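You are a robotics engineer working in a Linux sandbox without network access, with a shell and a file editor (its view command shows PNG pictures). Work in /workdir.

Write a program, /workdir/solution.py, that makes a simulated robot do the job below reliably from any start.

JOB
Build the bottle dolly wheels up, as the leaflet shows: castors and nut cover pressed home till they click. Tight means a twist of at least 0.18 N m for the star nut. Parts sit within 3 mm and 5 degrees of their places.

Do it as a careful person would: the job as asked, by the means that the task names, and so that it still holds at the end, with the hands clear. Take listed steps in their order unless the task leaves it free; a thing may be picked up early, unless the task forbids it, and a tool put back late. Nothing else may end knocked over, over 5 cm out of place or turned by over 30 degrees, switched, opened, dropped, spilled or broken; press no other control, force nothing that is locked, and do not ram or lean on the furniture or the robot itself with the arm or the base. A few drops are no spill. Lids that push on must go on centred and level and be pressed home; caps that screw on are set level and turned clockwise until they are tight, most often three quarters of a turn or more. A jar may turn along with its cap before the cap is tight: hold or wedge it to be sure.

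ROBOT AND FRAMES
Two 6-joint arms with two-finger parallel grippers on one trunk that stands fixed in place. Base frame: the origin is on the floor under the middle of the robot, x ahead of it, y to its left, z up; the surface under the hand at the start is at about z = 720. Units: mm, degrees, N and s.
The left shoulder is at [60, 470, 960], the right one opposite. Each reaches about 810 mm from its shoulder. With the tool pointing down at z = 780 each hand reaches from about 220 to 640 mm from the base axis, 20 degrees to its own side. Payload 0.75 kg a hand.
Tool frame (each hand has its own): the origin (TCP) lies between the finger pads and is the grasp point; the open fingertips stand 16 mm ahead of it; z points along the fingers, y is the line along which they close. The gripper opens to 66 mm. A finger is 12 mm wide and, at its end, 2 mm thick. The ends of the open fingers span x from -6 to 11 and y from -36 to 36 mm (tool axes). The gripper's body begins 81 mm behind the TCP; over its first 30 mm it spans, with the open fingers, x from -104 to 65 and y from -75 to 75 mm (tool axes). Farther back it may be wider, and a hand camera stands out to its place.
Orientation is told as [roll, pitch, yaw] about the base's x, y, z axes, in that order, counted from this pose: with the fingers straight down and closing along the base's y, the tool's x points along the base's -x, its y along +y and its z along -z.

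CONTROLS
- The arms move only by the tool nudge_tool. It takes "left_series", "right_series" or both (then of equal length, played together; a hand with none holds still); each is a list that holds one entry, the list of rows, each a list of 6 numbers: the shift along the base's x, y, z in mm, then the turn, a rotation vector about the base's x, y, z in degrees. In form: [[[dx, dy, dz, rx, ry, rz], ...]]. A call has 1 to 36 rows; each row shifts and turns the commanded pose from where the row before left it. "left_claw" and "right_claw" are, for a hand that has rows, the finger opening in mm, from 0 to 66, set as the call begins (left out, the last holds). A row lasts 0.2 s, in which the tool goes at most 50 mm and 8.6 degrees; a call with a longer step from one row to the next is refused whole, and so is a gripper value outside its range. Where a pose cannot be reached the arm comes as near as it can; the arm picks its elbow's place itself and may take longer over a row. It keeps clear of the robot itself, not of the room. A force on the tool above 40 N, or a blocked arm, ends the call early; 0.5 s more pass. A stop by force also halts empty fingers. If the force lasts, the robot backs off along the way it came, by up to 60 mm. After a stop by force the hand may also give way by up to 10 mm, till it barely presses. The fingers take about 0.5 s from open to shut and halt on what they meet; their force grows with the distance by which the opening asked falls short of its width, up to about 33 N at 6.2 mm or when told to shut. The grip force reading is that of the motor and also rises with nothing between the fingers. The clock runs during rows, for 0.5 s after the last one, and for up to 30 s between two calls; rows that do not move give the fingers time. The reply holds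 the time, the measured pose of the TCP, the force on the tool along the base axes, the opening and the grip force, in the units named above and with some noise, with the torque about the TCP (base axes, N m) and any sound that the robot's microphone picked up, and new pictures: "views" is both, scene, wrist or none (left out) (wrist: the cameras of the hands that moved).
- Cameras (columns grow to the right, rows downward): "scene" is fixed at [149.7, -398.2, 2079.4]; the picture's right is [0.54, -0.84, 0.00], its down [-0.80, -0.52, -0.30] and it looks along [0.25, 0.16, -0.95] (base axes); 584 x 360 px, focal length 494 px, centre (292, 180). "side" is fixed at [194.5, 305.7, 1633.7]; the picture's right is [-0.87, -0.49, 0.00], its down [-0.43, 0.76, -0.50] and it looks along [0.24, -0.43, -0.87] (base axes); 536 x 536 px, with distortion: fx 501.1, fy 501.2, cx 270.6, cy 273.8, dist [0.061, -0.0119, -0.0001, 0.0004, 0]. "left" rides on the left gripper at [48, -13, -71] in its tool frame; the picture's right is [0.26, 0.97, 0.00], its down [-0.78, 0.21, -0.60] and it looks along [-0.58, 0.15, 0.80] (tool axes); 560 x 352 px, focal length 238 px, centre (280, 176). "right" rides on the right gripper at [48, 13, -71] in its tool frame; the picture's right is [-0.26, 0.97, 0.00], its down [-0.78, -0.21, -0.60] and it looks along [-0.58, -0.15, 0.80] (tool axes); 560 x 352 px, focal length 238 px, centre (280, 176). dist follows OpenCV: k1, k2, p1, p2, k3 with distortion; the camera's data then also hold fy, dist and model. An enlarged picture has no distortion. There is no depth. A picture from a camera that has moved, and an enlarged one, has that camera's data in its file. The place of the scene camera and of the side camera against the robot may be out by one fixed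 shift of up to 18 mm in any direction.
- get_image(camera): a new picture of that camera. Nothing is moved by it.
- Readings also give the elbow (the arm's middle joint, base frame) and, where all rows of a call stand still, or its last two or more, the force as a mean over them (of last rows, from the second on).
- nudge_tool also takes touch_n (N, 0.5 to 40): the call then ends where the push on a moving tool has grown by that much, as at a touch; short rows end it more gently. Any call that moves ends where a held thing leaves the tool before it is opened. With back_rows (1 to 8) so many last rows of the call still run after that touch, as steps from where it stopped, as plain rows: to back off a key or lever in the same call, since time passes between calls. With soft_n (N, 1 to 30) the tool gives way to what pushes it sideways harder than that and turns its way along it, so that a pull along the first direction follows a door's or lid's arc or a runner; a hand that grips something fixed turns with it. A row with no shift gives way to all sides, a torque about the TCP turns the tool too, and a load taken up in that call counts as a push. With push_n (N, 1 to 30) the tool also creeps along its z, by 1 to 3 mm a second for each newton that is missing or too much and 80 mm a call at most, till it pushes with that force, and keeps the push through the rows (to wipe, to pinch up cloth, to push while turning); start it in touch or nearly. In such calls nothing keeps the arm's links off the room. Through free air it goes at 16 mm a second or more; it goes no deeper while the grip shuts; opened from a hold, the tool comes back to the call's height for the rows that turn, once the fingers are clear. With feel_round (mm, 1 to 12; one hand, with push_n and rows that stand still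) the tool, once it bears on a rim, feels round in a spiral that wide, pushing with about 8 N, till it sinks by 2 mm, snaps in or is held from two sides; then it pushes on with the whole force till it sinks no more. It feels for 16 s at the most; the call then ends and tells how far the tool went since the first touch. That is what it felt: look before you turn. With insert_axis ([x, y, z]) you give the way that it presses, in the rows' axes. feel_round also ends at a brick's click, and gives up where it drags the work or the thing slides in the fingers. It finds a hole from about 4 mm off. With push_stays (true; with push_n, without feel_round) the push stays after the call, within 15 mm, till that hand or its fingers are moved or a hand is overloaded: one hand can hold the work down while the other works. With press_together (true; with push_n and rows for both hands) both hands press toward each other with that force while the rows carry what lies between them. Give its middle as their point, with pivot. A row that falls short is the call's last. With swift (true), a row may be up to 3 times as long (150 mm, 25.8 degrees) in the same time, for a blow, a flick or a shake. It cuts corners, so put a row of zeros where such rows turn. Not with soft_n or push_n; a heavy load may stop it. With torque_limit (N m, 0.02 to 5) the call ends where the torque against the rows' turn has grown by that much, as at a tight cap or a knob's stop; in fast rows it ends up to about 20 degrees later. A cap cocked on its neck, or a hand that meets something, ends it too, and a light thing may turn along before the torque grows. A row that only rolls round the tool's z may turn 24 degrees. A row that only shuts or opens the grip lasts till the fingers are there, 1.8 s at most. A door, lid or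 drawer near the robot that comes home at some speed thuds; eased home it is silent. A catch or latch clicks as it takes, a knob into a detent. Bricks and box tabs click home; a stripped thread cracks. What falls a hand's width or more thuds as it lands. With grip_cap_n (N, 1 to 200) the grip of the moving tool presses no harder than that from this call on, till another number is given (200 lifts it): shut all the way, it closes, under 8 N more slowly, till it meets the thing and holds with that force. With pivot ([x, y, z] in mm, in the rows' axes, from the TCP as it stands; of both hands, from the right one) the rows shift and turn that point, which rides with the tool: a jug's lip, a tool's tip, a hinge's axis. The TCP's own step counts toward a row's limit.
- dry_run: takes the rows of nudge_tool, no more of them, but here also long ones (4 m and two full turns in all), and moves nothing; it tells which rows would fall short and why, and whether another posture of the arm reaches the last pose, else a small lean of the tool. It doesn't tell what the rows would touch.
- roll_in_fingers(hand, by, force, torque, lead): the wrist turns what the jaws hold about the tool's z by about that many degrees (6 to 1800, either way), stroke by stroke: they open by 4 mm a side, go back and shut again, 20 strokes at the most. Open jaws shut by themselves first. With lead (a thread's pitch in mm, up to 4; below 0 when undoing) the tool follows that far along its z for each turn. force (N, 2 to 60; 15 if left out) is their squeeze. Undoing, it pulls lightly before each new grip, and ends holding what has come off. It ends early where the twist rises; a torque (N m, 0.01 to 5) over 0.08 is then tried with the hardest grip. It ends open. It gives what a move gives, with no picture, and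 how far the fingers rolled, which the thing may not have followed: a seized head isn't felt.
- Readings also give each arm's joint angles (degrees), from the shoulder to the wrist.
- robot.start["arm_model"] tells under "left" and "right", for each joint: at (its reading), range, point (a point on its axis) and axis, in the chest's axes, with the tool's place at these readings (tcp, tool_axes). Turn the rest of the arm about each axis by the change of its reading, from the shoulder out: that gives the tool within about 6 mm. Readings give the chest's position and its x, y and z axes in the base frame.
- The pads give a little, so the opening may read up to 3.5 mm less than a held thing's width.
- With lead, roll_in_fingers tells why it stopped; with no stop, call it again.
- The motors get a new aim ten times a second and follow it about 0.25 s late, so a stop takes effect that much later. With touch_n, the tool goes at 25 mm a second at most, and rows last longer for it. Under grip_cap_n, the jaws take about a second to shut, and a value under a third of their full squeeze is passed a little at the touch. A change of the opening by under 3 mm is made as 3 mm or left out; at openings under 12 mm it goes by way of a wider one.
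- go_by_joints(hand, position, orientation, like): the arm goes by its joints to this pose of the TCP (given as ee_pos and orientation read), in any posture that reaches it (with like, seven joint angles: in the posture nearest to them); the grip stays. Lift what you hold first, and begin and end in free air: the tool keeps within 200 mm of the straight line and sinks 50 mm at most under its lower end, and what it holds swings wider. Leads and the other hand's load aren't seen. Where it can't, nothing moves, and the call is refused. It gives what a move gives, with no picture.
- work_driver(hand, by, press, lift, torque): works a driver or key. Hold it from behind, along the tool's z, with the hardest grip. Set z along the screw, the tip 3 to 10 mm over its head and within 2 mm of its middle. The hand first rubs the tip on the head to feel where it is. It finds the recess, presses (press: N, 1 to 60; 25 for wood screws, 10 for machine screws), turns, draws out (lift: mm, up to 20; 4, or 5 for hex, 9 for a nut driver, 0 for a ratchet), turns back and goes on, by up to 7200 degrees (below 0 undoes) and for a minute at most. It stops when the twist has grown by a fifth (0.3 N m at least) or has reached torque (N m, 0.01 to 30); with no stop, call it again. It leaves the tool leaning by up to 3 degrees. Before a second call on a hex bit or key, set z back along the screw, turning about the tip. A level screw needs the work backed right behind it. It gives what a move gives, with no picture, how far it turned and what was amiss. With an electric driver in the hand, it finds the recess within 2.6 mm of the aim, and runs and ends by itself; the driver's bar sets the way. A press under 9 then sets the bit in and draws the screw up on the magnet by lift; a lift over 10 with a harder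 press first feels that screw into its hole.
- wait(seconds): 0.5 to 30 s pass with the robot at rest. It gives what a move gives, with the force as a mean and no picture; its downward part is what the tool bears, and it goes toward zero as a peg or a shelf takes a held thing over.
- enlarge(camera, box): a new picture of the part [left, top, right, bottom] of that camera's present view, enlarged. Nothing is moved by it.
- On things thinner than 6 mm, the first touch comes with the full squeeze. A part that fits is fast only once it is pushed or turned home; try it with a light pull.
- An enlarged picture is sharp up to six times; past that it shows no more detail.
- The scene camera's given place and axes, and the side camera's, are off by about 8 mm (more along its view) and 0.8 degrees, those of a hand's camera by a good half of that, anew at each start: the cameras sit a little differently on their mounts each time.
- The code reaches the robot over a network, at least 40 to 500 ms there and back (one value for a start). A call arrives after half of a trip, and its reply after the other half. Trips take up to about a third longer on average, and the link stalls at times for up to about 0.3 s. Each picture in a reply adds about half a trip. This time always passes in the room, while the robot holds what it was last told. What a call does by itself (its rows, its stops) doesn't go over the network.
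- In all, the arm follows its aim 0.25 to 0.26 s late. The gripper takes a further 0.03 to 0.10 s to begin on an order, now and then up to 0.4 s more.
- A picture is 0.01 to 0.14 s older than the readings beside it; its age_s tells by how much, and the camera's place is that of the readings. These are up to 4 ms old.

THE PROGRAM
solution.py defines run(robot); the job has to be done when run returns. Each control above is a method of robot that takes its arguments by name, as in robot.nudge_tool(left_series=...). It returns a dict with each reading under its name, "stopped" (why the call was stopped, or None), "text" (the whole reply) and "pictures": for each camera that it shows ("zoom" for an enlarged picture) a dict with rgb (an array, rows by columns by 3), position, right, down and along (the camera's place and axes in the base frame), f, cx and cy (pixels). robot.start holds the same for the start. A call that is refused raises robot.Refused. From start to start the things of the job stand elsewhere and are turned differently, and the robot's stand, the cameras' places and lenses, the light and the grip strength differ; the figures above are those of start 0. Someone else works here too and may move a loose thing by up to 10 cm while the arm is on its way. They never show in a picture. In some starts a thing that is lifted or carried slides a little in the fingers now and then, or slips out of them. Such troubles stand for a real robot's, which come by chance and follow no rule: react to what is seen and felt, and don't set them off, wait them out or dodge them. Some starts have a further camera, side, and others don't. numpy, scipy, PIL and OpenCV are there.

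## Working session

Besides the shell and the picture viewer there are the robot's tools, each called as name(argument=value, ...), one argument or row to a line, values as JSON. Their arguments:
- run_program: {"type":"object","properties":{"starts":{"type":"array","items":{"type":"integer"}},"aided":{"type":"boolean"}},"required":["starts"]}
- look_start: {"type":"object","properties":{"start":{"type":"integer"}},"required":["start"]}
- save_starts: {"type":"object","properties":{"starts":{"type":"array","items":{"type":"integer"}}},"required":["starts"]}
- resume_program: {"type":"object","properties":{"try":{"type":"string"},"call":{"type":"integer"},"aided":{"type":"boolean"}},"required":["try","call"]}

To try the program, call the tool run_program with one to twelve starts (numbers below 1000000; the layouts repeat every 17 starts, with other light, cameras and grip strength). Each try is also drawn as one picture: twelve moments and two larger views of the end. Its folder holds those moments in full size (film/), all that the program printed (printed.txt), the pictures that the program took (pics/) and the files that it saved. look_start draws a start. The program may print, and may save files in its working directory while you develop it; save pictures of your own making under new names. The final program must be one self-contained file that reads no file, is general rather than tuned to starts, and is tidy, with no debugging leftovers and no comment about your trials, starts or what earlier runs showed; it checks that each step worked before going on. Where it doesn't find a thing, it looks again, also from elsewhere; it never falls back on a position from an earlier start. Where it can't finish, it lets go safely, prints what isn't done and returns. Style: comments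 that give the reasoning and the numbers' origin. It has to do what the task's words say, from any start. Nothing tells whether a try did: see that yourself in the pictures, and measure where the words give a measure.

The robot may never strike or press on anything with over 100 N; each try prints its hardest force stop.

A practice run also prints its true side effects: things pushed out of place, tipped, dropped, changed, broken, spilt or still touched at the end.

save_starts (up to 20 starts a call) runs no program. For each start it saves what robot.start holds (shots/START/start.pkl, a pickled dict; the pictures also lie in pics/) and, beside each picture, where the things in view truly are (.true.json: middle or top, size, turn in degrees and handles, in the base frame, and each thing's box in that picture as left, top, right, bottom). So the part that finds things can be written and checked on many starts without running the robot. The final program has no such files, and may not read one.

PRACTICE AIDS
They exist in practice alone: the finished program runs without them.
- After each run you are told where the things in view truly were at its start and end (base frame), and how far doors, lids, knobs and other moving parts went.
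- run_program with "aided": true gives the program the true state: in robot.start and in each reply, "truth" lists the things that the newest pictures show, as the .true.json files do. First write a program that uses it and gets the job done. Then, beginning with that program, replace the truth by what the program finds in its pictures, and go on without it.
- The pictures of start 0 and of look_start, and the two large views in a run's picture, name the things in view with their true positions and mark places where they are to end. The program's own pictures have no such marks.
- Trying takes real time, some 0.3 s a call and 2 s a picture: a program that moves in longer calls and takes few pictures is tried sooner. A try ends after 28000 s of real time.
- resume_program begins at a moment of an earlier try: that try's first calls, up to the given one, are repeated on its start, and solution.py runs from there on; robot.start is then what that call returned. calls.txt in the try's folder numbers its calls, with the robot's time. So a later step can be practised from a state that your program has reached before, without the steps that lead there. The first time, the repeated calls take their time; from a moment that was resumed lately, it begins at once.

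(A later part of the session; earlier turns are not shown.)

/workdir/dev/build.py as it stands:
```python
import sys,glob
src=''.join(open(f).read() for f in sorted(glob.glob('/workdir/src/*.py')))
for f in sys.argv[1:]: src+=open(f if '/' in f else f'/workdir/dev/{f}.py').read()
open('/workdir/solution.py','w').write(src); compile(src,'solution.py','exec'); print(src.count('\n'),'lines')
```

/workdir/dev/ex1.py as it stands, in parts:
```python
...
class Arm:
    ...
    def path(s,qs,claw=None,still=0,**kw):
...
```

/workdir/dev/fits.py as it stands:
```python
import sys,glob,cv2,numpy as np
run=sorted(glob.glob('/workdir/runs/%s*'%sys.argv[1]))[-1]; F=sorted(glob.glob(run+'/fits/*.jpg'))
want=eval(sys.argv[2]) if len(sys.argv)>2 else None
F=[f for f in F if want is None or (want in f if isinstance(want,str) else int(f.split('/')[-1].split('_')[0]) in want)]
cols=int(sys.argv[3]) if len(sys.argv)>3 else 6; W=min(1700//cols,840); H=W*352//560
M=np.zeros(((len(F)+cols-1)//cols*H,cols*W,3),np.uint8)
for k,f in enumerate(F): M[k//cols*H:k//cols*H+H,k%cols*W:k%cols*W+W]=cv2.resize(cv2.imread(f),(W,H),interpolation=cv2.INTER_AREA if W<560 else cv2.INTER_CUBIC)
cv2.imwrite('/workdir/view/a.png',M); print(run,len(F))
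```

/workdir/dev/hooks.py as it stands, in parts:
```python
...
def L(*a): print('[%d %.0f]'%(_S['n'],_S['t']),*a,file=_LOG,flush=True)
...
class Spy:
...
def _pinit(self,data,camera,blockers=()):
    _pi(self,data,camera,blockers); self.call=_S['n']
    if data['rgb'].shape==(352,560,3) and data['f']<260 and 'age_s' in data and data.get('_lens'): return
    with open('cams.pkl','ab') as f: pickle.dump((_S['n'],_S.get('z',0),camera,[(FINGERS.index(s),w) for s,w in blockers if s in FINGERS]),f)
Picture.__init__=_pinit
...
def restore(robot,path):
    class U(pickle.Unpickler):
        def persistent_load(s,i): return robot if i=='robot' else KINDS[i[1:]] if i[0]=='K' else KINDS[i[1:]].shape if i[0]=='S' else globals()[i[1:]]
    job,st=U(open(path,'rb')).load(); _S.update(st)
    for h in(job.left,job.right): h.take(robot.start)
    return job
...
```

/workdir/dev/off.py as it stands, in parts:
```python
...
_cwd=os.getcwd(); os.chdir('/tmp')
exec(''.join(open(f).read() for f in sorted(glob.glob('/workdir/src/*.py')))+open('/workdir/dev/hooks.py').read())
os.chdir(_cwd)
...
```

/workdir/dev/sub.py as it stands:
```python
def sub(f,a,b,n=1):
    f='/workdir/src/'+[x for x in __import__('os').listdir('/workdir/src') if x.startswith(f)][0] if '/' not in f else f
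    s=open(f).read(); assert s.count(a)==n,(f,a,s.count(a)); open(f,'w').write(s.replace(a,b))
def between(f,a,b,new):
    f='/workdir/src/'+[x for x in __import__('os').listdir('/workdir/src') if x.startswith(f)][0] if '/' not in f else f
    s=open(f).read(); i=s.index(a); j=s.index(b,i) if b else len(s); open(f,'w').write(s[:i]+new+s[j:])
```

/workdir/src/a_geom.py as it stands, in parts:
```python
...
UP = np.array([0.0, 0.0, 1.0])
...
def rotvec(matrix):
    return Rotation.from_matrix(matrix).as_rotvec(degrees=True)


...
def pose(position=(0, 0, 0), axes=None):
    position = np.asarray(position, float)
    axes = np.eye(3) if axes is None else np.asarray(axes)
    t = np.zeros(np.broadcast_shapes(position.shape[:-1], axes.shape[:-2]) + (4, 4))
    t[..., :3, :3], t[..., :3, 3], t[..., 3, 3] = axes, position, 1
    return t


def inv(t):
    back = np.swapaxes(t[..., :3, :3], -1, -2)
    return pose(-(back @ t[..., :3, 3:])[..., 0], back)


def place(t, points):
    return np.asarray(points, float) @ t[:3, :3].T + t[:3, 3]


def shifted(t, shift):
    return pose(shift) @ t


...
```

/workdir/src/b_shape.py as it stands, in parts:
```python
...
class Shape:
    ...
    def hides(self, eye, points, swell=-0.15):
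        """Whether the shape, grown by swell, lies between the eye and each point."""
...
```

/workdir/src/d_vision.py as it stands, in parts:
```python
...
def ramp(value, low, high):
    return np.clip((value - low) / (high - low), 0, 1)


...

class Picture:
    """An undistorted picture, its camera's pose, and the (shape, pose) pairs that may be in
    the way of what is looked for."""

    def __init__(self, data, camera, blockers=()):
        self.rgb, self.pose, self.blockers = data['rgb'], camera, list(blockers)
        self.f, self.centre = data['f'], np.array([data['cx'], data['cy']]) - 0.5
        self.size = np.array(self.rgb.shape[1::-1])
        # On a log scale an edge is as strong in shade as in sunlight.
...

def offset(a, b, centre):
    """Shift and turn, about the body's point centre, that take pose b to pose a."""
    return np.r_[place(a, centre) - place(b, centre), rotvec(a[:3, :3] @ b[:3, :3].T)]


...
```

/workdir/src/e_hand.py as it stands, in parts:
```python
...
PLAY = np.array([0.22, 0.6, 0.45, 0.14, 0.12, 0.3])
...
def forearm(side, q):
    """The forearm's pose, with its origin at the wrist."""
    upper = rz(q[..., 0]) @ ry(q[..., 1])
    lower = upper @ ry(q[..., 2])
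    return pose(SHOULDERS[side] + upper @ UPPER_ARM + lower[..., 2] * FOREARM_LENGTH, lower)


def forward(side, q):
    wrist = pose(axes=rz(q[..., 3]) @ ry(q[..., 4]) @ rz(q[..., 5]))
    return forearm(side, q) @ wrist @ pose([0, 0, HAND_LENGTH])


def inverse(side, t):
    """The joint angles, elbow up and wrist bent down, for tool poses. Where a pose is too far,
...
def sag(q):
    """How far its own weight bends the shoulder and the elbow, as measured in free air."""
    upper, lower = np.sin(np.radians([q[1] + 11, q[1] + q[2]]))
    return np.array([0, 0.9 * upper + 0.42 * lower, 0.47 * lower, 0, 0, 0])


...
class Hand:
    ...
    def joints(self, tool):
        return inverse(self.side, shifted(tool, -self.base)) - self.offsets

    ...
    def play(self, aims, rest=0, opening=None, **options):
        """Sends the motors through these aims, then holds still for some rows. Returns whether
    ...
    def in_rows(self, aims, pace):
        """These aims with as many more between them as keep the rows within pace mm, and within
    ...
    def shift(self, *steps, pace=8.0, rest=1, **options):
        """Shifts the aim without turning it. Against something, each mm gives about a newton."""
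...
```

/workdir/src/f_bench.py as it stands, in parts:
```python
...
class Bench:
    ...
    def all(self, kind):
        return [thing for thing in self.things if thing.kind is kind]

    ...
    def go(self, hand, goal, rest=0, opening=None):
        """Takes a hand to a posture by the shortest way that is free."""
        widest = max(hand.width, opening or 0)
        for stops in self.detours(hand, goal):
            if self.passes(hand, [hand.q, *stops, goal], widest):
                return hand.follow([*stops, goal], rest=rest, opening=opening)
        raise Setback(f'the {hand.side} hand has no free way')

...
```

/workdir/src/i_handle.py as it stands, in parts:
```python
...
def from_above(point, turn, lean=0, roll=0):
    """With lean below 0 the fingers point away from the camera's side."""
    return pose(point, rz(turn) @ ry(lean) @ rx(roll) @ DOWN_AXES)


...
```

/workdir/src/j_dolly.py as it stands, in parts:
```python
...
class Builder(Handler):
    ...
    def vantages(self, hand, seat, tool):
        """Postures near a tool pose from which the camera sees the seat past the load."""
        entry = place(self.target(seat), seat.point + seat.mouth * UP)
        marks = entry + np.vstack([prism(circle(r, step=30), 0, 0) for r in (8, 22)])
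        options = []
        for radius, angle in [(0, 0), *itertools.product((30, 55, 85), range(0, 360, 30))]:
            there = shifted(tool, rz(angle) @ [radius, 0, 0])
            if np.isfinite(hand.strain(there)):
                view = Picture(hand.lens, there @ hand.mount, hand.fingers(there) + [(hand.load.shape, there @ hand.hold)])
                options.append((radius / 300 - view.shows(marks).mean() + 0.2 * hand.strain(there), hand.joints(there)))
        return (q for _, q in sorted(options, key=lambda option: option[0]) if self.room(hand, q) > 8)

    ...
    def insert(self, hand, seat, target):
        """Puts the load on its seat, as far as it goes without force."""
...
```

```bash
cd /workdir; python3 - <<'E'
import sys; sys.path.insert(0,'dev')
from sub import *
sub('/workdir/dev/hooks.py',"""    if data['rgb'].shape==(352,560,3) and data['f']<260 and 'age_s' in data and data.get('_lens'): return
""","")
between('d_vis','class Picture:','def offset(','''class View:
    """A camera's lens and pose, and the (shape, pose) pairs that may be in the way of what is
    looked for."""

    def __init__(self, data, camera, blockers=()):
        self.pose, self.blockers = camera, list(blockers)
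        self.f, self.centre = data['f'], np.array([data['cx'], data['cy']]) - 0.5
        self.size = np.array(data['rgb'].shape[1::-1])

    def project(self, points):
        v = (points - self.pose[:3, 3]) @ self.pose[:3, :3]
        return v[..., :2] / np.maximum(v[..., 2:], 1e-3) * self.f + self.centre

    def shows(self, points):
        """Which of the points are in the frame and not hidden."""
        pixels = self.project(points)
        free = ((pixels > 3) & (pixels < self.size - 4)).all(1)
        for shape, where in self.blockers:
            back = inv(where)
            free[free] = ~shape.hides(place(back, self.pose[:3, 3]), place(back, points[free]), 0.8)
        return free

    def scale(self, point):
        """Pixels per mm at a point."""
        return self.f / max((point - self.pose[:3, 3]) @ self.pose[:3, 2], 1)


class Picture(View):
    """A view with its undistorted image."""

    def __init__(self, data, camera, blockers=()):
        super().__init__(data, camera, blockers)
        self.rgb = data['rgb']
        # On a log scale an edge is as strong in shade as in sunlight.
        self.log = cv2.GaussianBlur(np.log(self.rgb.astype(np.float32) + 25), (0, 0), 0.8)

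    @functools.cached_property
    def colours(self):
        """For each paint, how well each pixel suits it. The ranges overlap generously, for the
        light's colour and strength vary."""
        r, g, b = np.moveaxis(cv2.GaussianBlur(self.rgb.astype(np.float32) + 8, (0, 0), 0.8), 2, 0)
        warmth, gold, light = (r - b) / (r + b), (g - b) / (g + b), (r + g + b) / 3
        neutral = ramp(warmth, 0.30, 0.20) * ramp(warmth, -0.22, -0.12)
        return {'yellow': ramp(gold + 0.12 * ramp(r, 225, 255), 0.21, 0.31) * ramp(r, 70, 110),  # glare pales it
                'blue': ramp(warmth, -0.10, -0.22) * ramp(gold, -0.02, -0.07),
                'brown': ramp(warmth, 0.10, 0.18) * ramp(gold, 0.34, 0.26),
                'dark': ramp(light, 115, 80) * ramp(np.abs(warmth), 0.36, 0.24),
                'tyre': neutral * ramp(light, 45, 70) * ramp(light, 190, 150),
                'grey': neutral * ramp(light, 60, 95)}

    def behind(self, blockers):
        """The same picture, knowing of more things in the way."""
        picture = copy.copy(self)
        picture.colours, picture.blockers = self.colours, self.blockers + list(blockers)
        return picture


''')
sub('j_dolly',"view = Picture(hand.lens,","view = View(hand.lens,")
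E
python3 dev/build.py hooks m3
```

```text
1734 lines
```

run_program(
  starts=[1,5],
  aided=true,
)

```text
start 1: the program ran to its end; ended at 356 s after 250 calls; force stops 0; side effects: wd arm2 is still touched; picture: runs/017_start1/film.png
truly, at the start (base frame, mm): dolly hub middle [400.0, -39.0, 745.0], turned 170.0 degrees; dolly arm middle [264.0, 284.0, 736.0], turned -105.0 degrees; dolly arm middle [318.0, 270.0, 736.0], turned -105.0 degrees; dolly arm middle [372.0, 255.0, 736.0], turned -105.0 degrees; dolly arm middle [426.0, 240.0, 736.0], turned -105.0 degrees; dolly arm middle [480.0, 226.0, 736.0], turned -105.0 degrees; clamp plate middle [254.0, -341.0, 731.0], turned -93.0 degrees; star nut middle [248.0, -438.0, 734.0], turned -86.0 degrees; nut cover middle [318.0, -434.0, 729.0], turned -86.0 degrees; castor middle [524.0, -253.0, 736.0], turned 48.0 degrees; castor middle [392.0, -369.0, 755.0], turned 4.0 degrees; castor middle [396.0, -431.0, 755.0], turned 4.0 degrees; castor middle [343.0, -324.0, 738.0], turned -170.0 degrees; castor middle [464.0, -395.0, 755.0], turned 4.0 degrees; fifth castor wheel middle [471.0, -395.0, 778.0], turned to -0.0 degrees (shut 0.0, open 360.0); second castor wheel middle [399.0, -368.0, 778.0], turned to -0.0 degrees (shut 0.0, open 360.0)
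truly, at the end (base frame, mm): dolly hub middle [369.0, -37.0, 745.0], turned -172.0 degrees; dolly arm middle [264.0, 284.0, 736.0], turned -105.0 degrees; dolly arm middle [318.0, 269.0, 736.0], turned -105.0 degrees; dolly arm middle [436.0, 58.0, 782.0], turned 63.0 degrees; dolly arm middle [289.0, -76.0, 733.0], turned -153.0 degrees; dolly arm middle [326.0, 39.0, 748.0], turned 97.0 degrees; clamp plate middle [254.0, -341.0, 731.0], turned -93.0 degrees; star nut middle [248.0, -438.0, 734.0], turned -86.0 degrees; nut cover middle [318.0, -434.0, 729.0], turned -86.0 degrees; castor middle [524.0, -253.0, 736.0], turned 48.0 degrees; castor middle [392.0, -369.0, 755.0], turned 4.0 degrees; castor middle [396.0, -431.0, 755.0], turned 4.0 degrees; castor middle [343.0, -324.0, 738.0], turned -170.0 degrees; castor middle [464.0, -395.0, 755.0], turned 4.0 degrees; dolly arm tray middle [373.0, 256.0, 726.0], turned -105.0 degrees; first castor wheel middle [546.0, -243.0, 739.0], turned to 2.8 degrees (shut 0.0, open 360.0)
truly, parts that move: fifth castor wheel turns from 0 (shut) to 360 (open) degrees: -0 at the start, -0 to -0 on the way, -0 at the end; second castor wheel turns from 0 (shut) to 360 (open) degrees: -0 at the start, -0 to -0 on the way, -0 at the end; third castor wheel turns from 0 (shut) to 360 (open) degrees: -0 at the start, -0 to -0 on the way, -0 at the end; first castor wheel turns from 0 (shut) to 360 (open) degrees: 2.8 at the start, 2.8 to 2.8 on the way, 2.8 at the end; fourth castor wheel turns from 0 (shut) to 360 (open) degrees: 0 at the start, 0 to 0 on the way, 0 at the end
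calibrate 26 55.7 80s
take_stock 65 70.3 78s
site_hub 85 121.9 65s
calibrate 109 172.7 88s
lay_arm 140 221.1 102s
setback the arm and its seat were not both seen
setback the arm and its seat were not both seen
lay_arm 175 266.6 111s
lay_arm 191 287.9 59s
setback the arm and its seat were not both seen
setback the arm and its seat were not both seen
lay_arm 226 332.6 97s
setback the arm and its seat were not both seen
setback the arm and its seat were not both seen
lay_arm 250 354.8 61s

start 5: the program ran to its end; ended at 425 s after 256 calls; force stops 0; side effects: wd arm4 is still touched; picture: runs/017_start5/film.png
truly, at the start (base frame, mm): dolly hub middle [462.0, -37.0, 745.0], turned 20.0 degrees; dolly arm middle [341.0, 169.0, 736.0], turned -73.0 degrees; dolly arm middle [394.0, 185.0, 736.0], turned -73.0 degrees; dolly arm middle [448.0, 201.0, 736.0], turned -73.0 degrees; dolly arm middle [502.0, 217.0, 736.0], turned -73.0 degrees; dolly arm middle [555.0, 233.0, 736.0], turned -73.0 degrees; clamp plate middle [324.0, -252.0, 731.0], turned -98.0 degrees; star nut middle [258.0, -338.0, 734.0], turned 78.0 degrees; nut cover middle [345.0, -356.0, 729.0], turned -98.0 degrees; castor middle [439.0, -246.0, 755.0], turned -8.0 degrees; castor middle [584.0, -280.0, 734.0], turned -85.0 degrees; castor middle [421.0, -369.0, 755.0], turned -8.0 degrees; castor middle [504.0, -286.0, 755.0], turned -8.0 degrees; castor middle [523.0, -351.0, 755.0], turned 144.0 degrees; first castor wheel middle [446.0, -247.0, 778.0], turned to -0.0 degrees (shut 0.0, open 360.0); third castor wheel middle [428.0, -370.0, 778.0], turned to 0.0 degrees (shut 0.0, open 360.0)
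truly, at the end (base frame, mm): dolly hub middle [452.0, -60.0, 745.0], turned 0.0 degrees; dolly arm middle [341.0, 173.0, 736.0], turned -74.0 degrees; dolly arm middle [395.0, 188.0, 736.0], turned -74.0 degrees; dolly arm middle [449.0, 204.0, 736.0], turned -74.0 degrees; dolly arm middle [452.0, 28.0, 733.0], turned 91.0 degrees; dolly arm middle [342.0, -16.0, 775.0], turned 162.0 degrees; clamp plate middle [324.0, -252.0, 731.0], turned -98.0 degrees; star nut middle [258.0, -338.0, 734.0], turned 78.0 degrees; nut cover middle [345.0, -356.0, 729.0], turned -98.0 degrees; castor middle [439.0, -246.0, 755.0], turned -8.0 degrees; castor middle [584.0, -280.0, 734.0], turned -85.0 degrees; castor middle [421.0, -369.0, 755.0], turned -8.0 degrees; castor middle [504.0, -286.0, 755.0], turned -8.0 degrees; castor middle [523.0, -351.0, 755.0], turned 144.0 degrees; dolly arm tray middle [448.0, 205.0, 726.0], turned -74.0 degrees; first castor wheel middle [446.0, -247.0, 778.0], turned to -0.0 degrees (shut 0.0, open 360.0)
truly, parts that move: first castor wheel turns from 0 (shut) to 360 (open) degrees: -0 at the start, -0 to -0 on the way, -0 at the end; third castor wheel turns from 0 (shut) to 360 (open) degrees: 0 at the start, 0 to 0 on the way, 0 at the end; fourth castor wheel turns from 0 (shut) to 360 (open) degrees: 0 at the start, 0 to 0 on the way, 0 at the end
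calibrate 25 60.5 83s
take_stock 58 60.5 76s
site_hub 80 140.5 83s
calibrate 104 196.7 90s
lay_arm 148 280.7 185s
setback the arm and its seat were not both seen
setback the arm and its seat were not both seen
lay_arm 184 335.5 120s
setback the arm and its seat were not both seen
setback the arm and its seat were not both seen
lay_arm 208 364.6 67s
setback the arm and its seat were not both seen
setback the arm and its seat were not both seen
lay_arm 232 393.6 72s
setback the arm and its seat were not both seen
setback the arm and its seat were not both seen
lay_arm 256 422.6 74s
```

```bash
cd /workdir; awk -F'[][ ]' '$2>=109 && $2<=176' runs/017_start1/dev.log | sed 's/ M \[[^]]*\]//; s/  */ /g' | cut -c1-170
```

```text
[109 173] fit#68 hub e0.62 c0.99 s1.00 [369. -29.4 746. ] yaw 44.4 tilt 0.0 px/mm 1.8
[109 173] calibrate 109 172.7 88s
[109 173] CHECKPOINT calibrate 109
[110 178] nudge l 16 [ 218.6 -373. -239. -32. 14.8 39.1] {'left_claw': 66.0} -> [473.4, 268.3, 818.9] F [-4.4, 1.9, 0.2] w 65.9 
[111 178] fit#69 arm e0.95 c0.99 s0.87 [479.6 230.3 738.4] yaw -104.8 tilt 2.8 px/mm 2.5
[112 178] > pick left arm
[113 180] nudge l 6 [ 5. -50.1 -21. 20.8 -5.1 -14. ] {'left_claw': 44.0} -> [478.8, 219.0, 797.9] F [-5.4, 4.0, 1.7] w 44.1 
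[114 180] fit#70 arm e0.96 c0.99 s0.93 [479.4 229.1 738.5] yaw -104.8 tilt 2.9 px/mm 2.6
[115 183] nudge l 6 [ -4.8 -1. -33.5 0.1 0.7 -0.7] -> [479.1, 217.9, 769.2] F [1.0, 0.8, 1.9] w 44.1 
[116 185] nudge l 6 [ 0. -0.6 -1.8 0. 0. 0. ] -> [479.7, 217.3, 768.9] F [0.9, 0.9, 2.7] w 44.1 
[116 185] settled miss [-0.56 -0.01 -1.49 0.21 -0.03 -0.06]
[117 186] nudge l 5 [ -1. -1.1 -25.5 0. 0. 0. ] -> [477.4, 216.6, 741.8] F [0.0, -0.5, 1.5] w 44.1 
[117 186] shifted [ -1.83 -0.12 -27.12 0.26 0.03 0.5 ] e [-0.36 0.95 0.13 0.27 -0.18 -0.04]
[118 188] nudge l 1 [0. 0. 0. 0. 0. 0.] {'left_claw': 0.0} -> [477.2, 216.9, 741.5] F [2.2, -0.2, 6.5] w 28.9 
[119 190] nudge l 9 [ 7. -1.6 60.7 -0.7 -1.8 1.2] -> [476.6, 218.5, 787.0] F [-0.4, 0.1, -3.6] w 28.9 
[120 190] fit#71 arm e0.90 c0.98 s0.70 [476.8 229.8 783.3] yaw -104.2 tilt 2.9 px/mm 3.0
[120 190] > take_aim left arm
[121 196] nudge l 20 [ -69. -173. -4.9 12.3 2.8 -137.8] -> [414.1, 45.7, 791.4] F [-5.2, 7.4, 1.0] w 28.9 
[122 196] fit#72 arm e0.92 c0.98 s0.70 [416. 50.3 787. ] yaw 116.7 tilt 0.8 px/mm 2.9
[123 196] fit#73 hub e0.75 c0.52 s0.38 [368.6 -29.2 745.7] yaw 44.2 tilt 0.4 px/mm 2.3
[124 196] fit#74 m_hub e0.72 c0.61 s0.37 [368.5 -29.2 745.7] yaw 44.2 tilt 0.4 px/mm 2.6
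[124 196] > enter left arm
[125 198] nudge l 5 [-86.8 0.8 -13.8 -0.8 0.1 -1.2] -> [328.5, 41.3, 783.8] F [0.9, -1.2, 0.2] w 28.9 
[126 200] nudge l 6 [ 0.9 5. -22.4 0.4 0.4 0.1] -> [326.6, 43.9, 761.2] F [0.7, -1.2, 3.0] w 28.9 
[127 202] nudge l 6 [0.3 1.3 1. 0. 0. 0. ] -> [326.6, 47.5, 762.5] F [1.0, -0.5, 1.4] w 28.9 
[128 204] nudge l 6 [ 0.3 -2.4 -0.1 0. 0. 0. ] -> [328.0, 45.1, 761.8] F [-0.1, 0.3, 1.6] w 28.9 
[129 206] nudge l 6 [-1.1 -0. 0.7 0. 0. 0. ] -> [327.3, 43.6, 763.4] F [0.1, -0.4, 1.2] w 28.9 
[130 208] nudge l 6 [-0.3 1.6 -1. 0. 0. 0. ] -> [326.9, 44.2, 762.2] F [0.4, -0.4, 1.3] w 28.9 
[130 208] settled miss [ 0.03 0.99 0.13 0.28 -0.11 -0.33]
[131 210] nudge l 6 [ 0. 0. -9.9 0. 0. 0. ] -> [327.5, 42.9, 757.7] F [-0.7, 0.2, 6.4] w 28.9 
[131 210] shifted [ 0.88 -1.16 -4.49 -0.43 -0.27 0. ] e [ 0.15 0.98 0.69 0.41 -0.06 -0.09]
[132 213] nudge l 11 [0. 0. 0. 0. 0. 0.] -> [327.5, 42.9, 755.3] F [0.0, -1.2, 6.5] w 28.9 
[132 213] shifted [-0.04 -0.02 -2.4 0.27 0.13 -0.02] e [ 0.16 0.54 1.05 0.37 -0.26 -0.06]
[132 213] < enter True
[133 214] nudge l 6 [ 0. 0. -19.2 0. 0. 0. ] -> [328.1, 41.7, 749.0] F [-5.0, 8.1, 23.5] w 28.9 
[133 214] shifted [ 0.89 -1.06 -6.29 -0.33 -0.23 0.01] e [ 0.15 2.1 0.89 0.53 -1.25 -0.37]
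[133 214] > slide left
[134 217] nudge l 9 [ 53. -5. 17.9 2.2 0.1 -30.1] -> [373.2, 39.8, 749.1] F [-5.7, 6.4, 4.8] w 28.9 
[134 217] > let_go left
[135 218] nudge l 2 [-0.6 -4.8 5.8 -0.7 -0.3 0.2] -> [374.3, 39.8, 749.0] F [-3.5, 3.6, 1.1] w 28.9 
[136 219] nudge l 1 [0. 0. 0. 0. 0. 0.] {'left_claw': 44.9} -> [375.8, 39.3, 749.2] F [-2.6, 2.4, 0.5] w 44.9 
[137 221] nudge l 6 [ 4.9 -2.1 53.2 -1.1 -1.1 0.6] -> [378.7, 38.9, 790.2] F [-0.7, 0.8, -2.3] w 44.9 
[138 221] fit#75 hub e0.69 c0.61 s0.47 [372.3 -40.2 745.8] yaw 16.9 tilt 0.1 px/mm 2.8
[139 221] fit#76 arm e0.37 c0.88 s0.79 [371.3 47.2 735.4] yaw 81.7 tilt 1.0 px/mm 2.8
[139 221] fit#77 arm e0.45 c0.95 s0.68 [377.5 67.5 738.3] yaw -91.0 tilt 1.3 px/mm 3.1
[140 221] fit#78 arm e0.57 c0.97 s0.62 [377. 76.2 741.6] yaw -93.2 tilt 4.4 px/mm 2.2
[140 221] lay_arm 140 221.1 102s
[140 221] CHECKPOINT lay_arm 140
[141 226] nudge l 6 [ 55.8 156.3 44. 25. -3.5 6. ] {'left_claw': 66.0} -> [440.7, 189.4, 843.4] F [4.0, -2.8, -1.4] w 65.9 
[142 226] fit#79 arm e0.97 c0.99 s0.88 [424.9 243.4 739.1] yaw -104.9 tilt 3.1 px/mm 2.6
[143 226] > pick left arm
[144 232] nudge l 23 [-11. 47.7 -46.7 -36.5 -29.6 156.9] {'left_claw': 44.0} -> [427.0, 236.0, 799.5] F [4.8, -3.6, -2.4] w 44.1 
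[145 232] fit#80 arm e0.96 c0.99 s0.91 [425.1 243.3 738.8] yaw -104.8 tilt 3.0 px/mm 2.6
[146 234] nudge l 6 [ -4.9 -4. -40.5 0.2 0.5 -0.6] -> [427.9, 234.4, 767.9] F [0.8, -0.4, 1.7] w 44.1 
[147 236] nudge l 6 [-2.9 -2.6 0. 0. 0. 0. ] -> [424.1, 231.5, 768.4] F [0.9, 0.3, 1.8] w 44.1 
[147 236] settled miss [ 0.89 0.28 -0.49 0.09 0.05 -0.18]
[148 237] nudge l 5 [ 0.3 -0.8 -24.5 0. 0. 0. ] -> [422.5, 232.2, 743.0] F [-1.2, 0.9, 2.0] w 44.1 
[148 237] shifted [ -1.1 1.36 -25.43 0.43 0.15 0.36] e [-0.67 0.71 0.1 0.06 -0.09 -0.22]
[149 238] nudge l 1 [0. 0. 0. 0. 0. 0.] {'left_claw': 0.0} -> [423.0, 231.7, 743.0] F [0.5, 2.5, 7.3] w 28.9 
[150 241] nudge l 8 [ 9.2 0. 57.4 -0.5 -1.9 1.2] -> [423.4, 232.9, 787.5] F [0.4, 0.6, -4.6] w 28.9 
[151 241] fit#81 arm e0.89 c0.98 s0.71 [423.2 243.4 782.4] yaw -104.3 tilt 2.6 px/mm 3.0
[151 241] > take_aim left arm
[152 245] nudge l 15 [ -73.2 -205.2 -7.3 9.5 -0.1 -93.5] -> [359.8, 25.6, 791.1] F [-0.6, -0.8, 0.8] w 28.9 
[153 245] fit#82 arm e0.91 c0.99 s0.71 [363.6 33.2 785.5] yaw 161.1 tilt 0.5 px/mm 3.0
[154 245] fit#83 dolly e0.65 c0.48 s0.48 [362.3 16.2 744.7] yaw 17.1 tilt 0.6 px/mm 2.0
[154 245] fit#84 dolly e0.65 c0.48 s0.48 [362.4 16.2 744.6] yaw 17.0 tilt 0.7 px/mm 2.0
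[155 245] fit#85 dolly e0.18 c1.00 s0.34 [476.2 0.6 746.5] yaw 87.9 tilt 0.1 px/mm 1.2
[156 250] nudge l 7 [-76.5 -42.6 -1.4 -0.9 -0.1 0.4] -> [283.0, -17.6, 790.2] F [0.3, -0.7, 1.4] w 28.9 
[157 250] fit#86 arm e0.90 c0.99 s0.71 [287.5 -10.3 784.7] yaw 161.1 tilt 0.6 px/mm 3.0
[158 250] fit#87 dolly e0.00 c0.00 s0.00 [ 6.3 57.1 25.5] yaw 0.0 tilt 0.0 px/mm 0.6
[158 250] fit#88 dolly e0.11 c0.96 s0.41 [377.2 34.1 746.8] yaw -134.3 tilt 1.7 px/mm 1.8
[159 250] fit#89 dolly e0.25 c0.89 s0.45 [412.6 -48. 746.5] yaw 101.1 tilt 0.5 px/mm 1.2
[160 254] nudge l 3 [ 5.5 30.2 8.6 -0.5 -0.2 -0.7] -> [284.5, 16.0, 784.3] F [3.4, -6.7, -2.0] w 28.9 
[161 254] fit#90 arm e0.91 c0.99 s0.71 [288.6 23.3 778.7] yaw 161.2 tilt 0.5 px/mm 3.0
[162 254] fit#91 dolly e0.00 c0.00 s0.00 [ 6.3 57.1 25.5] yaw 0.0 tilt 0.0 px/mm 0.6
[162 254] fit#92 dolly e0.19 c0.87 s0.29 [372.7 -4.6 745.9] yaw 98.2 tilt 1.2 px/mm 1.8
[163 254] fit#93 dolly e0.21 c0.93 s0.42 [400. -18.6 746.6] yaw 86.5 tilt 0.2 px/mm 1.3
[163 254] setback the arm and its seat were not both seen
[163 254] > take_aim left arm
[164 258] nudge l 5 [75.4 11.7 -3.8 1.9 -0.2 0.7] -> [361.0, 29.5, 788.4] F [-4.1, 6.5, 0.2] w 28.9 
[165 258] fit#94 arm e0.90 c0.99 s0.71 [364.7 36.8 782.9] yaw 161.3 tilt 0.3 px/mm 3.0
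[166 258] fit#95 dolly e0.64 c0.47 s0.46 [362.7 15.9 744.5] yaw 16.9 tilt 0.7 px/mm 2.1
[166 258] fit#96 dolly e0.64 c0.47 s0.46 [362.6 16. 745. ] yaw 17.0 tilt 0.5 px/mm 2.1
[167 258] fit#97 dolly e0.34 c0.85 s0.26 [460.3 23. 744.5] yaw 105.8 tilt 0.4 px/mm 1.3
[168 262] nudge l 7 [-52.5 -92.4 1.1 -0.9 -0.5 1.9] -> [309.2, -64.3, 787.5] F [-3.8, 9.8, -0.1] w 28.9 
[169 262] fit#98 arm e0.91 c0.99 s0.71 [314.3 -57. 781.9] yaw 161.0 tilt 1.2 px/mm 3.0
[170 262] fit#99 dolly e0.00 c0.00 s0.00 [ 6.3 57.1 25.5] yaw 0.0 tilt 0.0 px/mm 0.7
[170 262] fit#100 dolly e0.16 c0.62 s0.40 [376.9 -2.9 740.6] yaw -107.8 tilt 1.7 px/mm 2.1
[171 262] fit#101 dolly e0.28 c0.99 s0.36 [415.2 -96.2 746.5] yaw 91.9 tilt 0.5 px/mm 1.3
[172 267] nudge l 7 [-40.5 73.2 -4.1 -0.4 0.5 -2.4] -> [274.8, 7.9, 791.0] F [0.6, -0.8, 0.7] w 28.9 
[173 267] fit#102 arm e0.92 c0.99 s0.71 [279.1 15.3 785.1] yaw 161.3 tilt 0.4 px/mm 3.0
[174 267] fit#103 dolly e0.00 c0.00 s0.00 [ 6.3 57.1 25.5] yaw 0.0 tilt 0.0 px/mm 0.6
[174 267] fit#104 dolly e0.06 c0.99 s0.26 [362.9 36.9 743.9] yaw -136.7 tilt 0.9 px/mm 1.9
[175 267] fit#105 dolly e0.22 c0.88 s0.52 [418. -37.1 746.1] yaw 95.3 tilt 0.4 px/mm 1.1
[175 267] setback the arm and its seat were not both seen
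[175 267] lay_arm 175 266.6 111s
[175 267] CHECKPOINT lay_arm 175
[175 267] > take_aim left arm
[176 271] nudge l 7 [90.4 13.1 5.2 0.1 0.1 0. ] -> [359.3, 23.5, 792.5] F [-4.2, 6.4, 0.6] w 28.9 
```

```bash
cd /workdir; python3 dev/fits.py 017_start1 '[69,70,71,72,73,74,75,76,77,78,82,83]' 4; awk -F'[][ ]' '$2>=120 && $2<=160' runs/017_start5/dev.log | sed 's/ M \[[^]]*\]//; s/  */ /g' | cut -c1-150
```

```text
/workdir/runs/017_start1 12
[120 228] nudge l 3 [ 76.6 -33.7 -15.7 0.6 -1.4 0.5] -> [385.9, 23.0, 787.6] F [-4.9, 6.6, 0.4] w 29.0 
[121 230] nudge l 6 [ -1.8 1.6 -23.7 0.3 0.4 0.3] -> [387.9, 20.6, 767.7] F [-0.1, -0.7, 0.8] w 29.0 
[122 232] nudge l 6 [-0.8 0.4 -0.8 0. 0. 0. ] -> [388.3, 20.9, 766.2] F [1.3, -1.0, 1.6] w 29.0 
[123 234] nudge l 6 [-1.2 0.1 0.7 0. 0. 0. ] -> [385.7, 22.8, 765.0] F [1.2, -2.4, 0.0] w 29.0 
[124 236] nudge l 7 [ 1.5 -1.9 2.2 0. 0. 0. ] -> [387.3, 19.0, 769.8] F [0.7, -1.5, 0.6] w 29.0 
[125 238] nudge l 6 [-0.1 2. -2.9 0. 0. 0. ] -> [387.5, 21.1, 765.6] F [0.5, -1.8, 0.8] w 29.0 
[125 238] settled miss [-0.35 -0.08 1.35 0.3 -0.02 0.33]
[126 241] nudge l 6 [ 0. 0. -8.7 0. 0. 0. ] -> [388.4, 20.4, 764.2] F [-2.8, 0.7, 8.0] w 29.0 
[126 241] shifted [ 0.9 -0.72 -1.4 -0.3 -0.29 -0. ] e [ 0.06 1.28 0.39 0.13 -0.1 -0.54]
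[127 244] nudge l 11 [0. 0. 0. 0. 0. 0.] -> [389.7, 19.7, 762.2] F [1.8, -3.8, 8.3] w 29.0 
[127 244] shifted [ 1.29 -0.71 -2. -0.09 -0.05 -0.1 ] e [-0.01 0.85 0.86 0.14 -0.04 -0.72]
[128 247] nudge l 11 [0. 0. 0. 0. 0. 0.] -> [390.1, 19.3, 761.6] F [1.6, -3.5, 7.9] w 29.0 
[128 247] shifted [ 0.39 -0.4 -0.6 0.17 0.1 0. ] e [-0.01 0.49 1.47 0.12 -0.48 -0.71]
[129 249] nudge l 5 [-1.1 -4.9 38. -0.7 -0.7 -0.2] -> [388.2, 21.9, 779.4] F [6.0, -7.5, -3.0] w 29.0 
[129 249] < enter False
[129 249] > take_aim left arm
[130 251] nudge l 5 [-76. 42.3 8.5 0.1 0.2 0.4] -> [311.7, 62.6, 794.5] F [3.9, -3.0, -3.0] w 29.0 
[131 251] fit#65 arm e0.92 c0.99 s0.62 [317.5 56.6 786.7] yaw 125.6 tilt 4.0 px/mm 3.1
[132 251] fit#66 hub e0.69 c0.78 s0.53 [444.1 -58.2 746.3] yaw 53.7 tilt 0.5 px/mm 3.0
[133 251] fit#67 m_hub e0.67 c0.77 s0.53 [443.9 -58.1 746.5] yaw 53.8 tilt 0.4 px/mm 3.3
[133 251] > enter left arm
[134 255] nudge l 3 [ 78.9 -42.9 -12.3 3.2 2.5 0.1] -> [387.3, 19.7, 788.5] F [-5.8, 8.3, 0.1] w 29.0 
[135 257] nudge l 6 [ -1.4 2.8 -24.9 1. 0.5 0.3] -> [387.4, 18.8, 766.2] F [1.3, -2.3, 0.2] w 29.0 
[136 259] nudge l 6 [0.3 0.7 0.9 0. 0. 0. ] -> [386.9, 19.7, 765.8] F [0.7, -1.9, 0.0] w 29.0 
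[137 261] nudge l 7 [ 0.8 -0.2 1.4 0. 0. 0. ] -> [389.5, 19.9, 769.4] F [1.1, -1.0, 0.5] w 29.0 
[138 264] nudge l 6 [-1.9 -0.3 -2.5 0. 0. 0. ] -> [388.2, 18.4, 766.8] F [0.6, -2.4, 1.2] w 29.0 
[139 266] nudge l 6 [-0.6 1.2 0. 0. 0. 0. ] -> [385.9, 21.5, 762.9] F [1.6, -2.7, 1.6] w 29.0 
[139 266] settled miss [ 1.85 -1.98 4.48 -0.47 -0.48 0.04]
[140 268] nudge l 4 [ 0. 0. -5.5 0. 0. 0. ] -> [386.6, 20.5, 761.1] F [0.8, -1.8, 0.9] w 29.0 
[140 268] shifted [ 0.69 -1.01 -1.8 -0.34 -0.2 -0. ] e [ 0.17 0.08 1.48 0.14 -0.89 -0.14]
[141 271] nudge l 11 [0. 0. 0. 0. 0. 0.] -> [386.8, 20.9, 756.4] F [2.4, -3.4, -0.9] w 29.0 
[141 271] shifted [ 0.21 0.39 -4.7 0.34 0.2 0. ] e [ 0.14 -0.75 2.2 0.11 -1.17 -0.15]
[141 271] < enter True
[142 273] nudge l 5 [ 0. 0. -16. 0. 0. 0.] -> [387.1, 20.4, 751.5] F [-0.2, -0.3, 10.1] w 28.8 
[142 273] shifted [ 0.31 -0.53 -4.9 -0.38 -0.34 -0.01] e [ 0.17 0.71 1.5 0.05 -1.44 -0.12]
[142 273] > slide left
[143 276] nudge l 10 [ 69.3 13.9 9.7 0.2 -1.1 -36. ] -> [451.3, 36.4, 750.0] F [-6.4, 6.7, 1.0] w 28.8 
[143 276] > let_go left
[144 277] nudge l 2 [-2. -2.8 5. -0.3 -0.2 0.1] -> [453.0, 34.2, 754.3] F [1.9, -2.0, 0.7] w 28.8 
[145 278] nudge l 1 [0. 0. 0. 0. 0. 0.] {'left_claw': 45.0} -> [452.9, 34.3, 752.9] F [4.7, -5.2, 0.0] w 44.9 
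[146 281] nudge l 7 [ 0.4 -8.6 56.5 -1. -0.8 -0.5] -> [453.5, 32.2, 792.8] F [-0.4, 0.5, -2.7] w 44.9 
[147 281] fit#68 hub e0.74 c0.78 s0.58 [455.4 -63.1 745.7] yaw 18.1 tilt 0.5 px/mm 2.6
[148 281] fit#69 arm e0.91 c0.97 s0.84 [454.7 26.6 735.2] yaw 91.1 tilt 1.0 px/mm 2.6
[148 281] lay_arm 148 280.7 185s
[148 281] CHECKPOINT lay_arm 148
[149 285] nudge l 7 [105.9 185.7 45.6 7.5 -0.1 0.2] {'left_claw': 66.0} -> [560.9, 209.0, 845.1] F [11.1, -6.4, -1.0] w 66.0 
[150 285] fit#70 arm e0.96 c0.98 s0.69 [561.7 231.9 738.7] yaw -73.8 tilt 2.4 px/mm 2.8
[151 285] > pick left arm
[152 292] nudge l 26 [ -1.1 18.6 -45.7 -14.3 -20.9 195.1] {'left_claw': 44.0} -> [556.5, 226.4, 802.3] F [8.5, -5.5, -1.5] w 43.9 
[153 292] fit#71 arm e0.96 c0.99 s0.83 [561.7 231. 738. ] yaw -73.8 tilt 3.2 px/mm 2.8
[154 295] nudge l 6 [ -0.6 3.8 -43.9 -0.4 -0.1 0.2] -> [560.3, 229.2, 774.6] F [0.9, -0.5, 1.2] w 43.9 
[155 297] nudge l 6 [-1.9 -0.2 -3.5 0. 0. 0. ] -> [556.9, 228.8, 769.4] F [1.5, -2.3, 1.9] w 43.9 
[156 299] nudge l 6 [1.4 0.2 1.8 0. 0. 0. ] -> [558.4, 228.6, 772.6] F [2.1, -1.3, 0.3] w 43.9 
[156 299] settled miss [-0.05 0.38 -1.46 0.04 0.16 -0.28]
[157 301] nudge l 5 [ 0.3 1.5 -26.7 0. 0. 0. ] -> [558.9, 230.0, 746.4] F [0.3, 0.1, 2.0] w 43.9 
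[157 301] shifted [ 0.6 1.35 -26.23 -0. 0. -0.01] e [ 0.23 0.85 0.71 -0.03 -0.49 0.29]
[158 303] nudge l 1 [0. 0. 0. 0. 0. 0.] {'left_claw': 0.0} -> [558.9, 230.2, 745.9] F [3.4, -2.7, 6.4] w 29.0 
[159 306] nudge l 9 [ 6.9 -3.7 64.3 -0.9 -1.8 -0.1] -> [558.6, 230.5, 788.6] F [3.0, -2.8, -3.3] w 29.0 
[160 306] fit#72 arm e0.92 c0.98 s0.67 [561.9 231.6 780.1] yaw -73.7 tilt 3.0 px/mm 3.2
[160 306] > take_aim left arm
```

View /workdir/view/a.png

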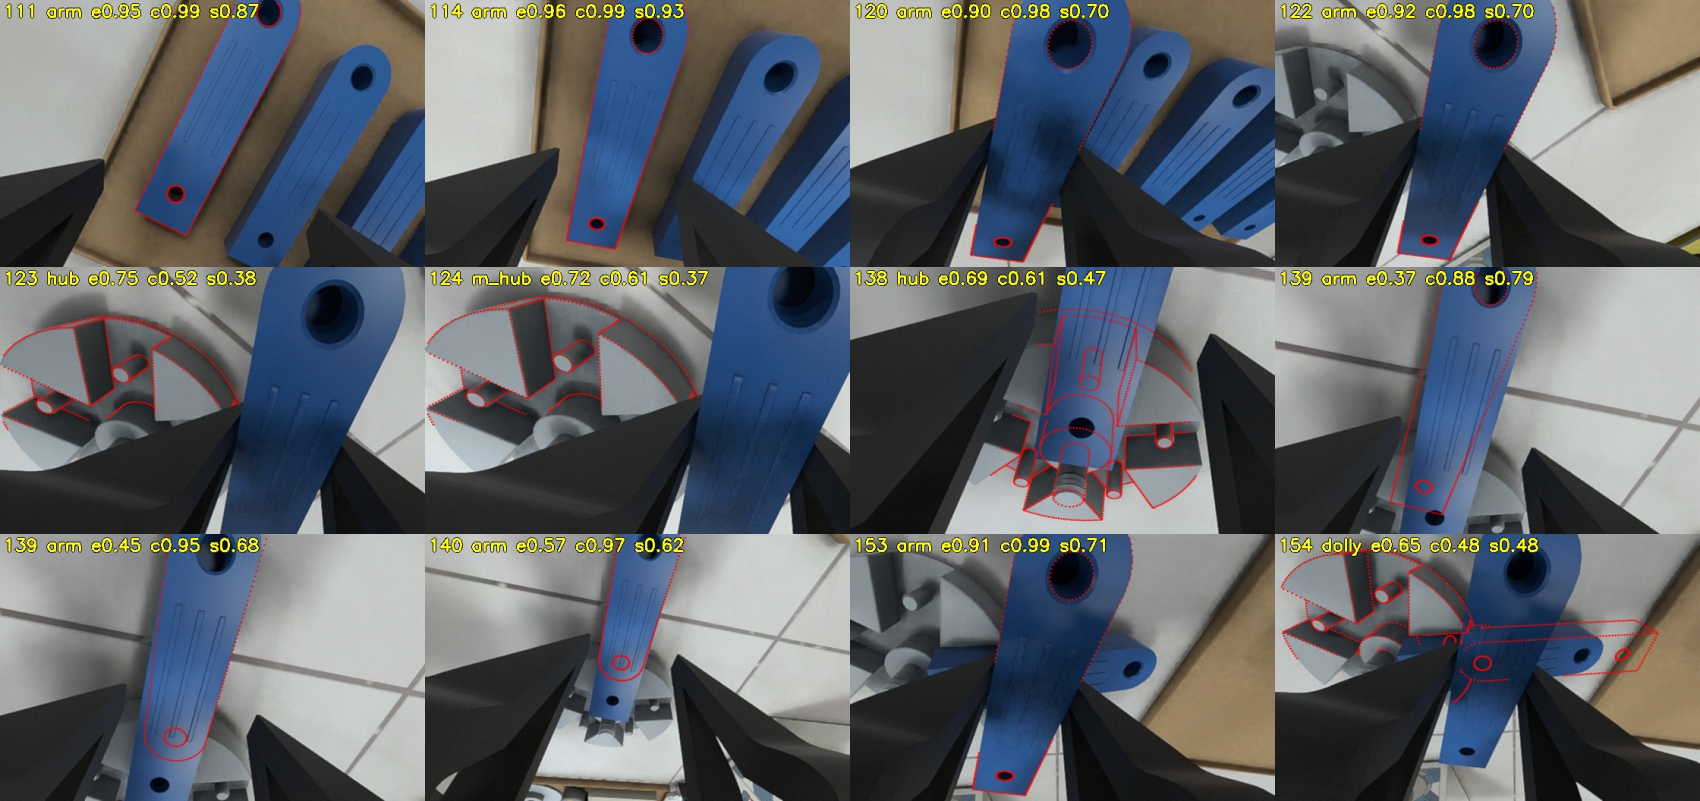

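```bash
cd /workdir; cat > dev/m4.py <<'E'

def torques(h):
    q=h.q; T=forward(h.side,q); Ts=forward(h.side,q+0.01*np.eye(6))
    Jv=(Ts-T)[:,:3,3]/np.radians(0.01)/1000; Jw=rotvec(Ts[:,:3,:3]@T[:3,:3].T)/0.01
    return Jv@h.force+Jw@h.moment
def st(h,tag,tool,pt):
    L('#',tag,'miss',offset(tool,h.tool,pt),'dq',(h.joints(tool)-h.q)[[0,1,2,4]],'e',(h.aim+sag(h.q)-h.q)[[0,1,2,4]],'tau',torques(h)[[0,1,2,4]])
def mono(h,tool,pt,lead,short,gain):
    goal=h.joints(tool); lead=np.array(lead,float)
    short=np.array(short)*lead; short[4]=-short[1]-short[2]
    L0=lead*PLAY*[1,1,1,0,1,0]
    aim=forward(h.side,goal-sag(goal)+L0)
    w=lambda d:forearm(h.side,goal-d)[:3,3]-forearm(h.side,goal)[:3,3]
    a,b_,c=[inverse(h.side,shifted(aim,w(d))) for d in(short+3*L0,short+0.6*L0,short)]
    h.play([*h.in_rows([a],25.),a,b_,c],1); st(h,'arr',tool,pt)
    for k in range(4):
        miss=offset(tool,h.tool,pt)[:3]
        if np.linalg.norm(miss)<0.35: break
        h.shift(miss*gain[k],pace=3,rest=1); st(h,'it%d'%k,tool,pt)
def run(robot):
    robot=Spy(robot); b=restore(robot,'/workdir/runs/017_start1/ck_109.pkl'); h=b.left; pt=np.array([-50.,0,18])
    for p,yaw in(((330,85,795),130),((300,200,800),100),((470,90,795),150)):
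        tool=from_above(p,yaw+180)
        for lead in([1,1,1,0,-1,0],[1,1,-1,0,-1,0]):
            for rep in range(2):
                b.go(h,h.joints(shifted(tool,[10*rep-5,5-10*rep,30])),0,40)
                L('#### lead',lead,p)
                mono(h,tool,pt,lead,[.4,.5,.4,0,0,0],[.75,.85,.9,.9])
                h.shift([0,0,-7],pace=2); st(h,'d7',shifted(tool,-7*UP),pt)
                h.shift([0,0,-15],pace=4); st(h,'d22',shifted(tool,-22*UP),pt)
E
python3 dev/build.py hooks m4
```

```text
1753 lines
```

resume_program(
  try="017_start1",
  call=109,
  aided=true,
)

```text
start 1: the program ran to its end; ended at 301 s after 87 calls; force stops 0; side effects: none; picture: runs/018_start1/film.png
truly, at the start (base frame, mm): dolly hub middle [400.0, -39.0, 745.0], turned 170.0 degrees; dolly arm middle [264.0, 284.0, 736.0], turned -105.0 degrees; dolly arm middle [318.0, 270.0, 736.0], turned -105.0 degrees; dolly arm middle [372.0, 255.0, 736.0], turned -105.0 degrees; dolly arm middle [426.0, 240.0, 736.0], turned -105.0 degrees; dolly arm middle [480.0, 226.0, 736.0], turned -105.0 degrees; clamp plate middle [254.0, -341.0, 731.0], turned -93.0 degrees; star nut middle [248.0, -438.0, 734.0], turned -86.0 degrees; nut cover middle [318.0, -434.0, 729.0], turned -86.0 degrees; castor middle [524.0, -253.0, 736.0], turned 48.0 degrees; castor middle [392.0, -369.0, 755.0], turned 4.0 degrees; castor middle [396.0, -431.0, 755.0], turned 4.0 degrees; castor middle [343.0, -324.0, 738.0], turned -170.0 degrees; castor middle [464.0, -395.0, 755.0], turned 4.0 degrees; fifth castor wheel middle [471.0, -395.0, 778.0], turned to -0.0 degrees (shut 0.0, open 360.0); second castor wheel middle [399.0, -368.0, 778.0], turned to -0.0 degrees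 (shut 0.0, open 360.0)
truly, at the end (base frame, mm): dolly hub middle [368.0, -31.0, 745.0], turned 170.0 degrees; dolly arm middle [264.0, 284.0, 736.0], turned -105.0 degrees; dolly arm middle [318.0, 270.0, 736.0], turned -105.0 degrees; dolly arm middle [372.0, 255.0, 736.0], turned -105.0 degrees; dolly arm middle [426.0, 240.0, 736.0], turned -105.0 degrees; dolly arm middle [480.0, 226.0, 736.0], turned -105.0 degrees; clamp plate middle [254.0, -341.0, 731.0], turned -93.0 degrees; star nut middle [248.0, -438.0, 734.0], turned -86.0 degrees; nut cover middle [318.0, -434.0, 729.0], turned -86.0 degrees; castor middle [524.0, -253.0, 736.0], turned 48.0 degrees; castor middle [392.0, -369.0, 755.0], turned 4.0 degrees; castor middle [396.0, -431.0, 755.0], turned 4.0 degrees; castor middle [343.0, -324.0, 738.0], turned -170.0 degrees; castor middle [464.0, -395.0, 755.0], turned 4.0 degrees; dolly arm tray middle [372.0, 256.0, 726.0], turned -105.0 degrees; first castor wheel middle [546.0, -243.0, 739.0], turned to 2.8 degrees (shut 0.0, open 360.0)
truly, parts that move: fifth castor wheel turns from 0 (shut) to 360 (open) degrees: -0 at the start, -0 to -0 on the way, -0 at the end; second castor wheel turns from 0 (shut) to 360 (open) degrees: -0 at the start, -0 to -0 on the way, -0 at the end; third castor wheel turns from 0 (shut) to 360 (open) degrees: -0 at the start, -0 to -0 on the way, -0 at the end; first castor wheel turns from 0 (shut) to 360 (open) degrees: 2.8 at the start, 2.8 to 2.8 on the way, 2.8 at the end; fourth castor wheel turns from 0 (shut) to 360 (open) degrees: 0 at the start, 0 to 0 on the way, 0 at the end
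```

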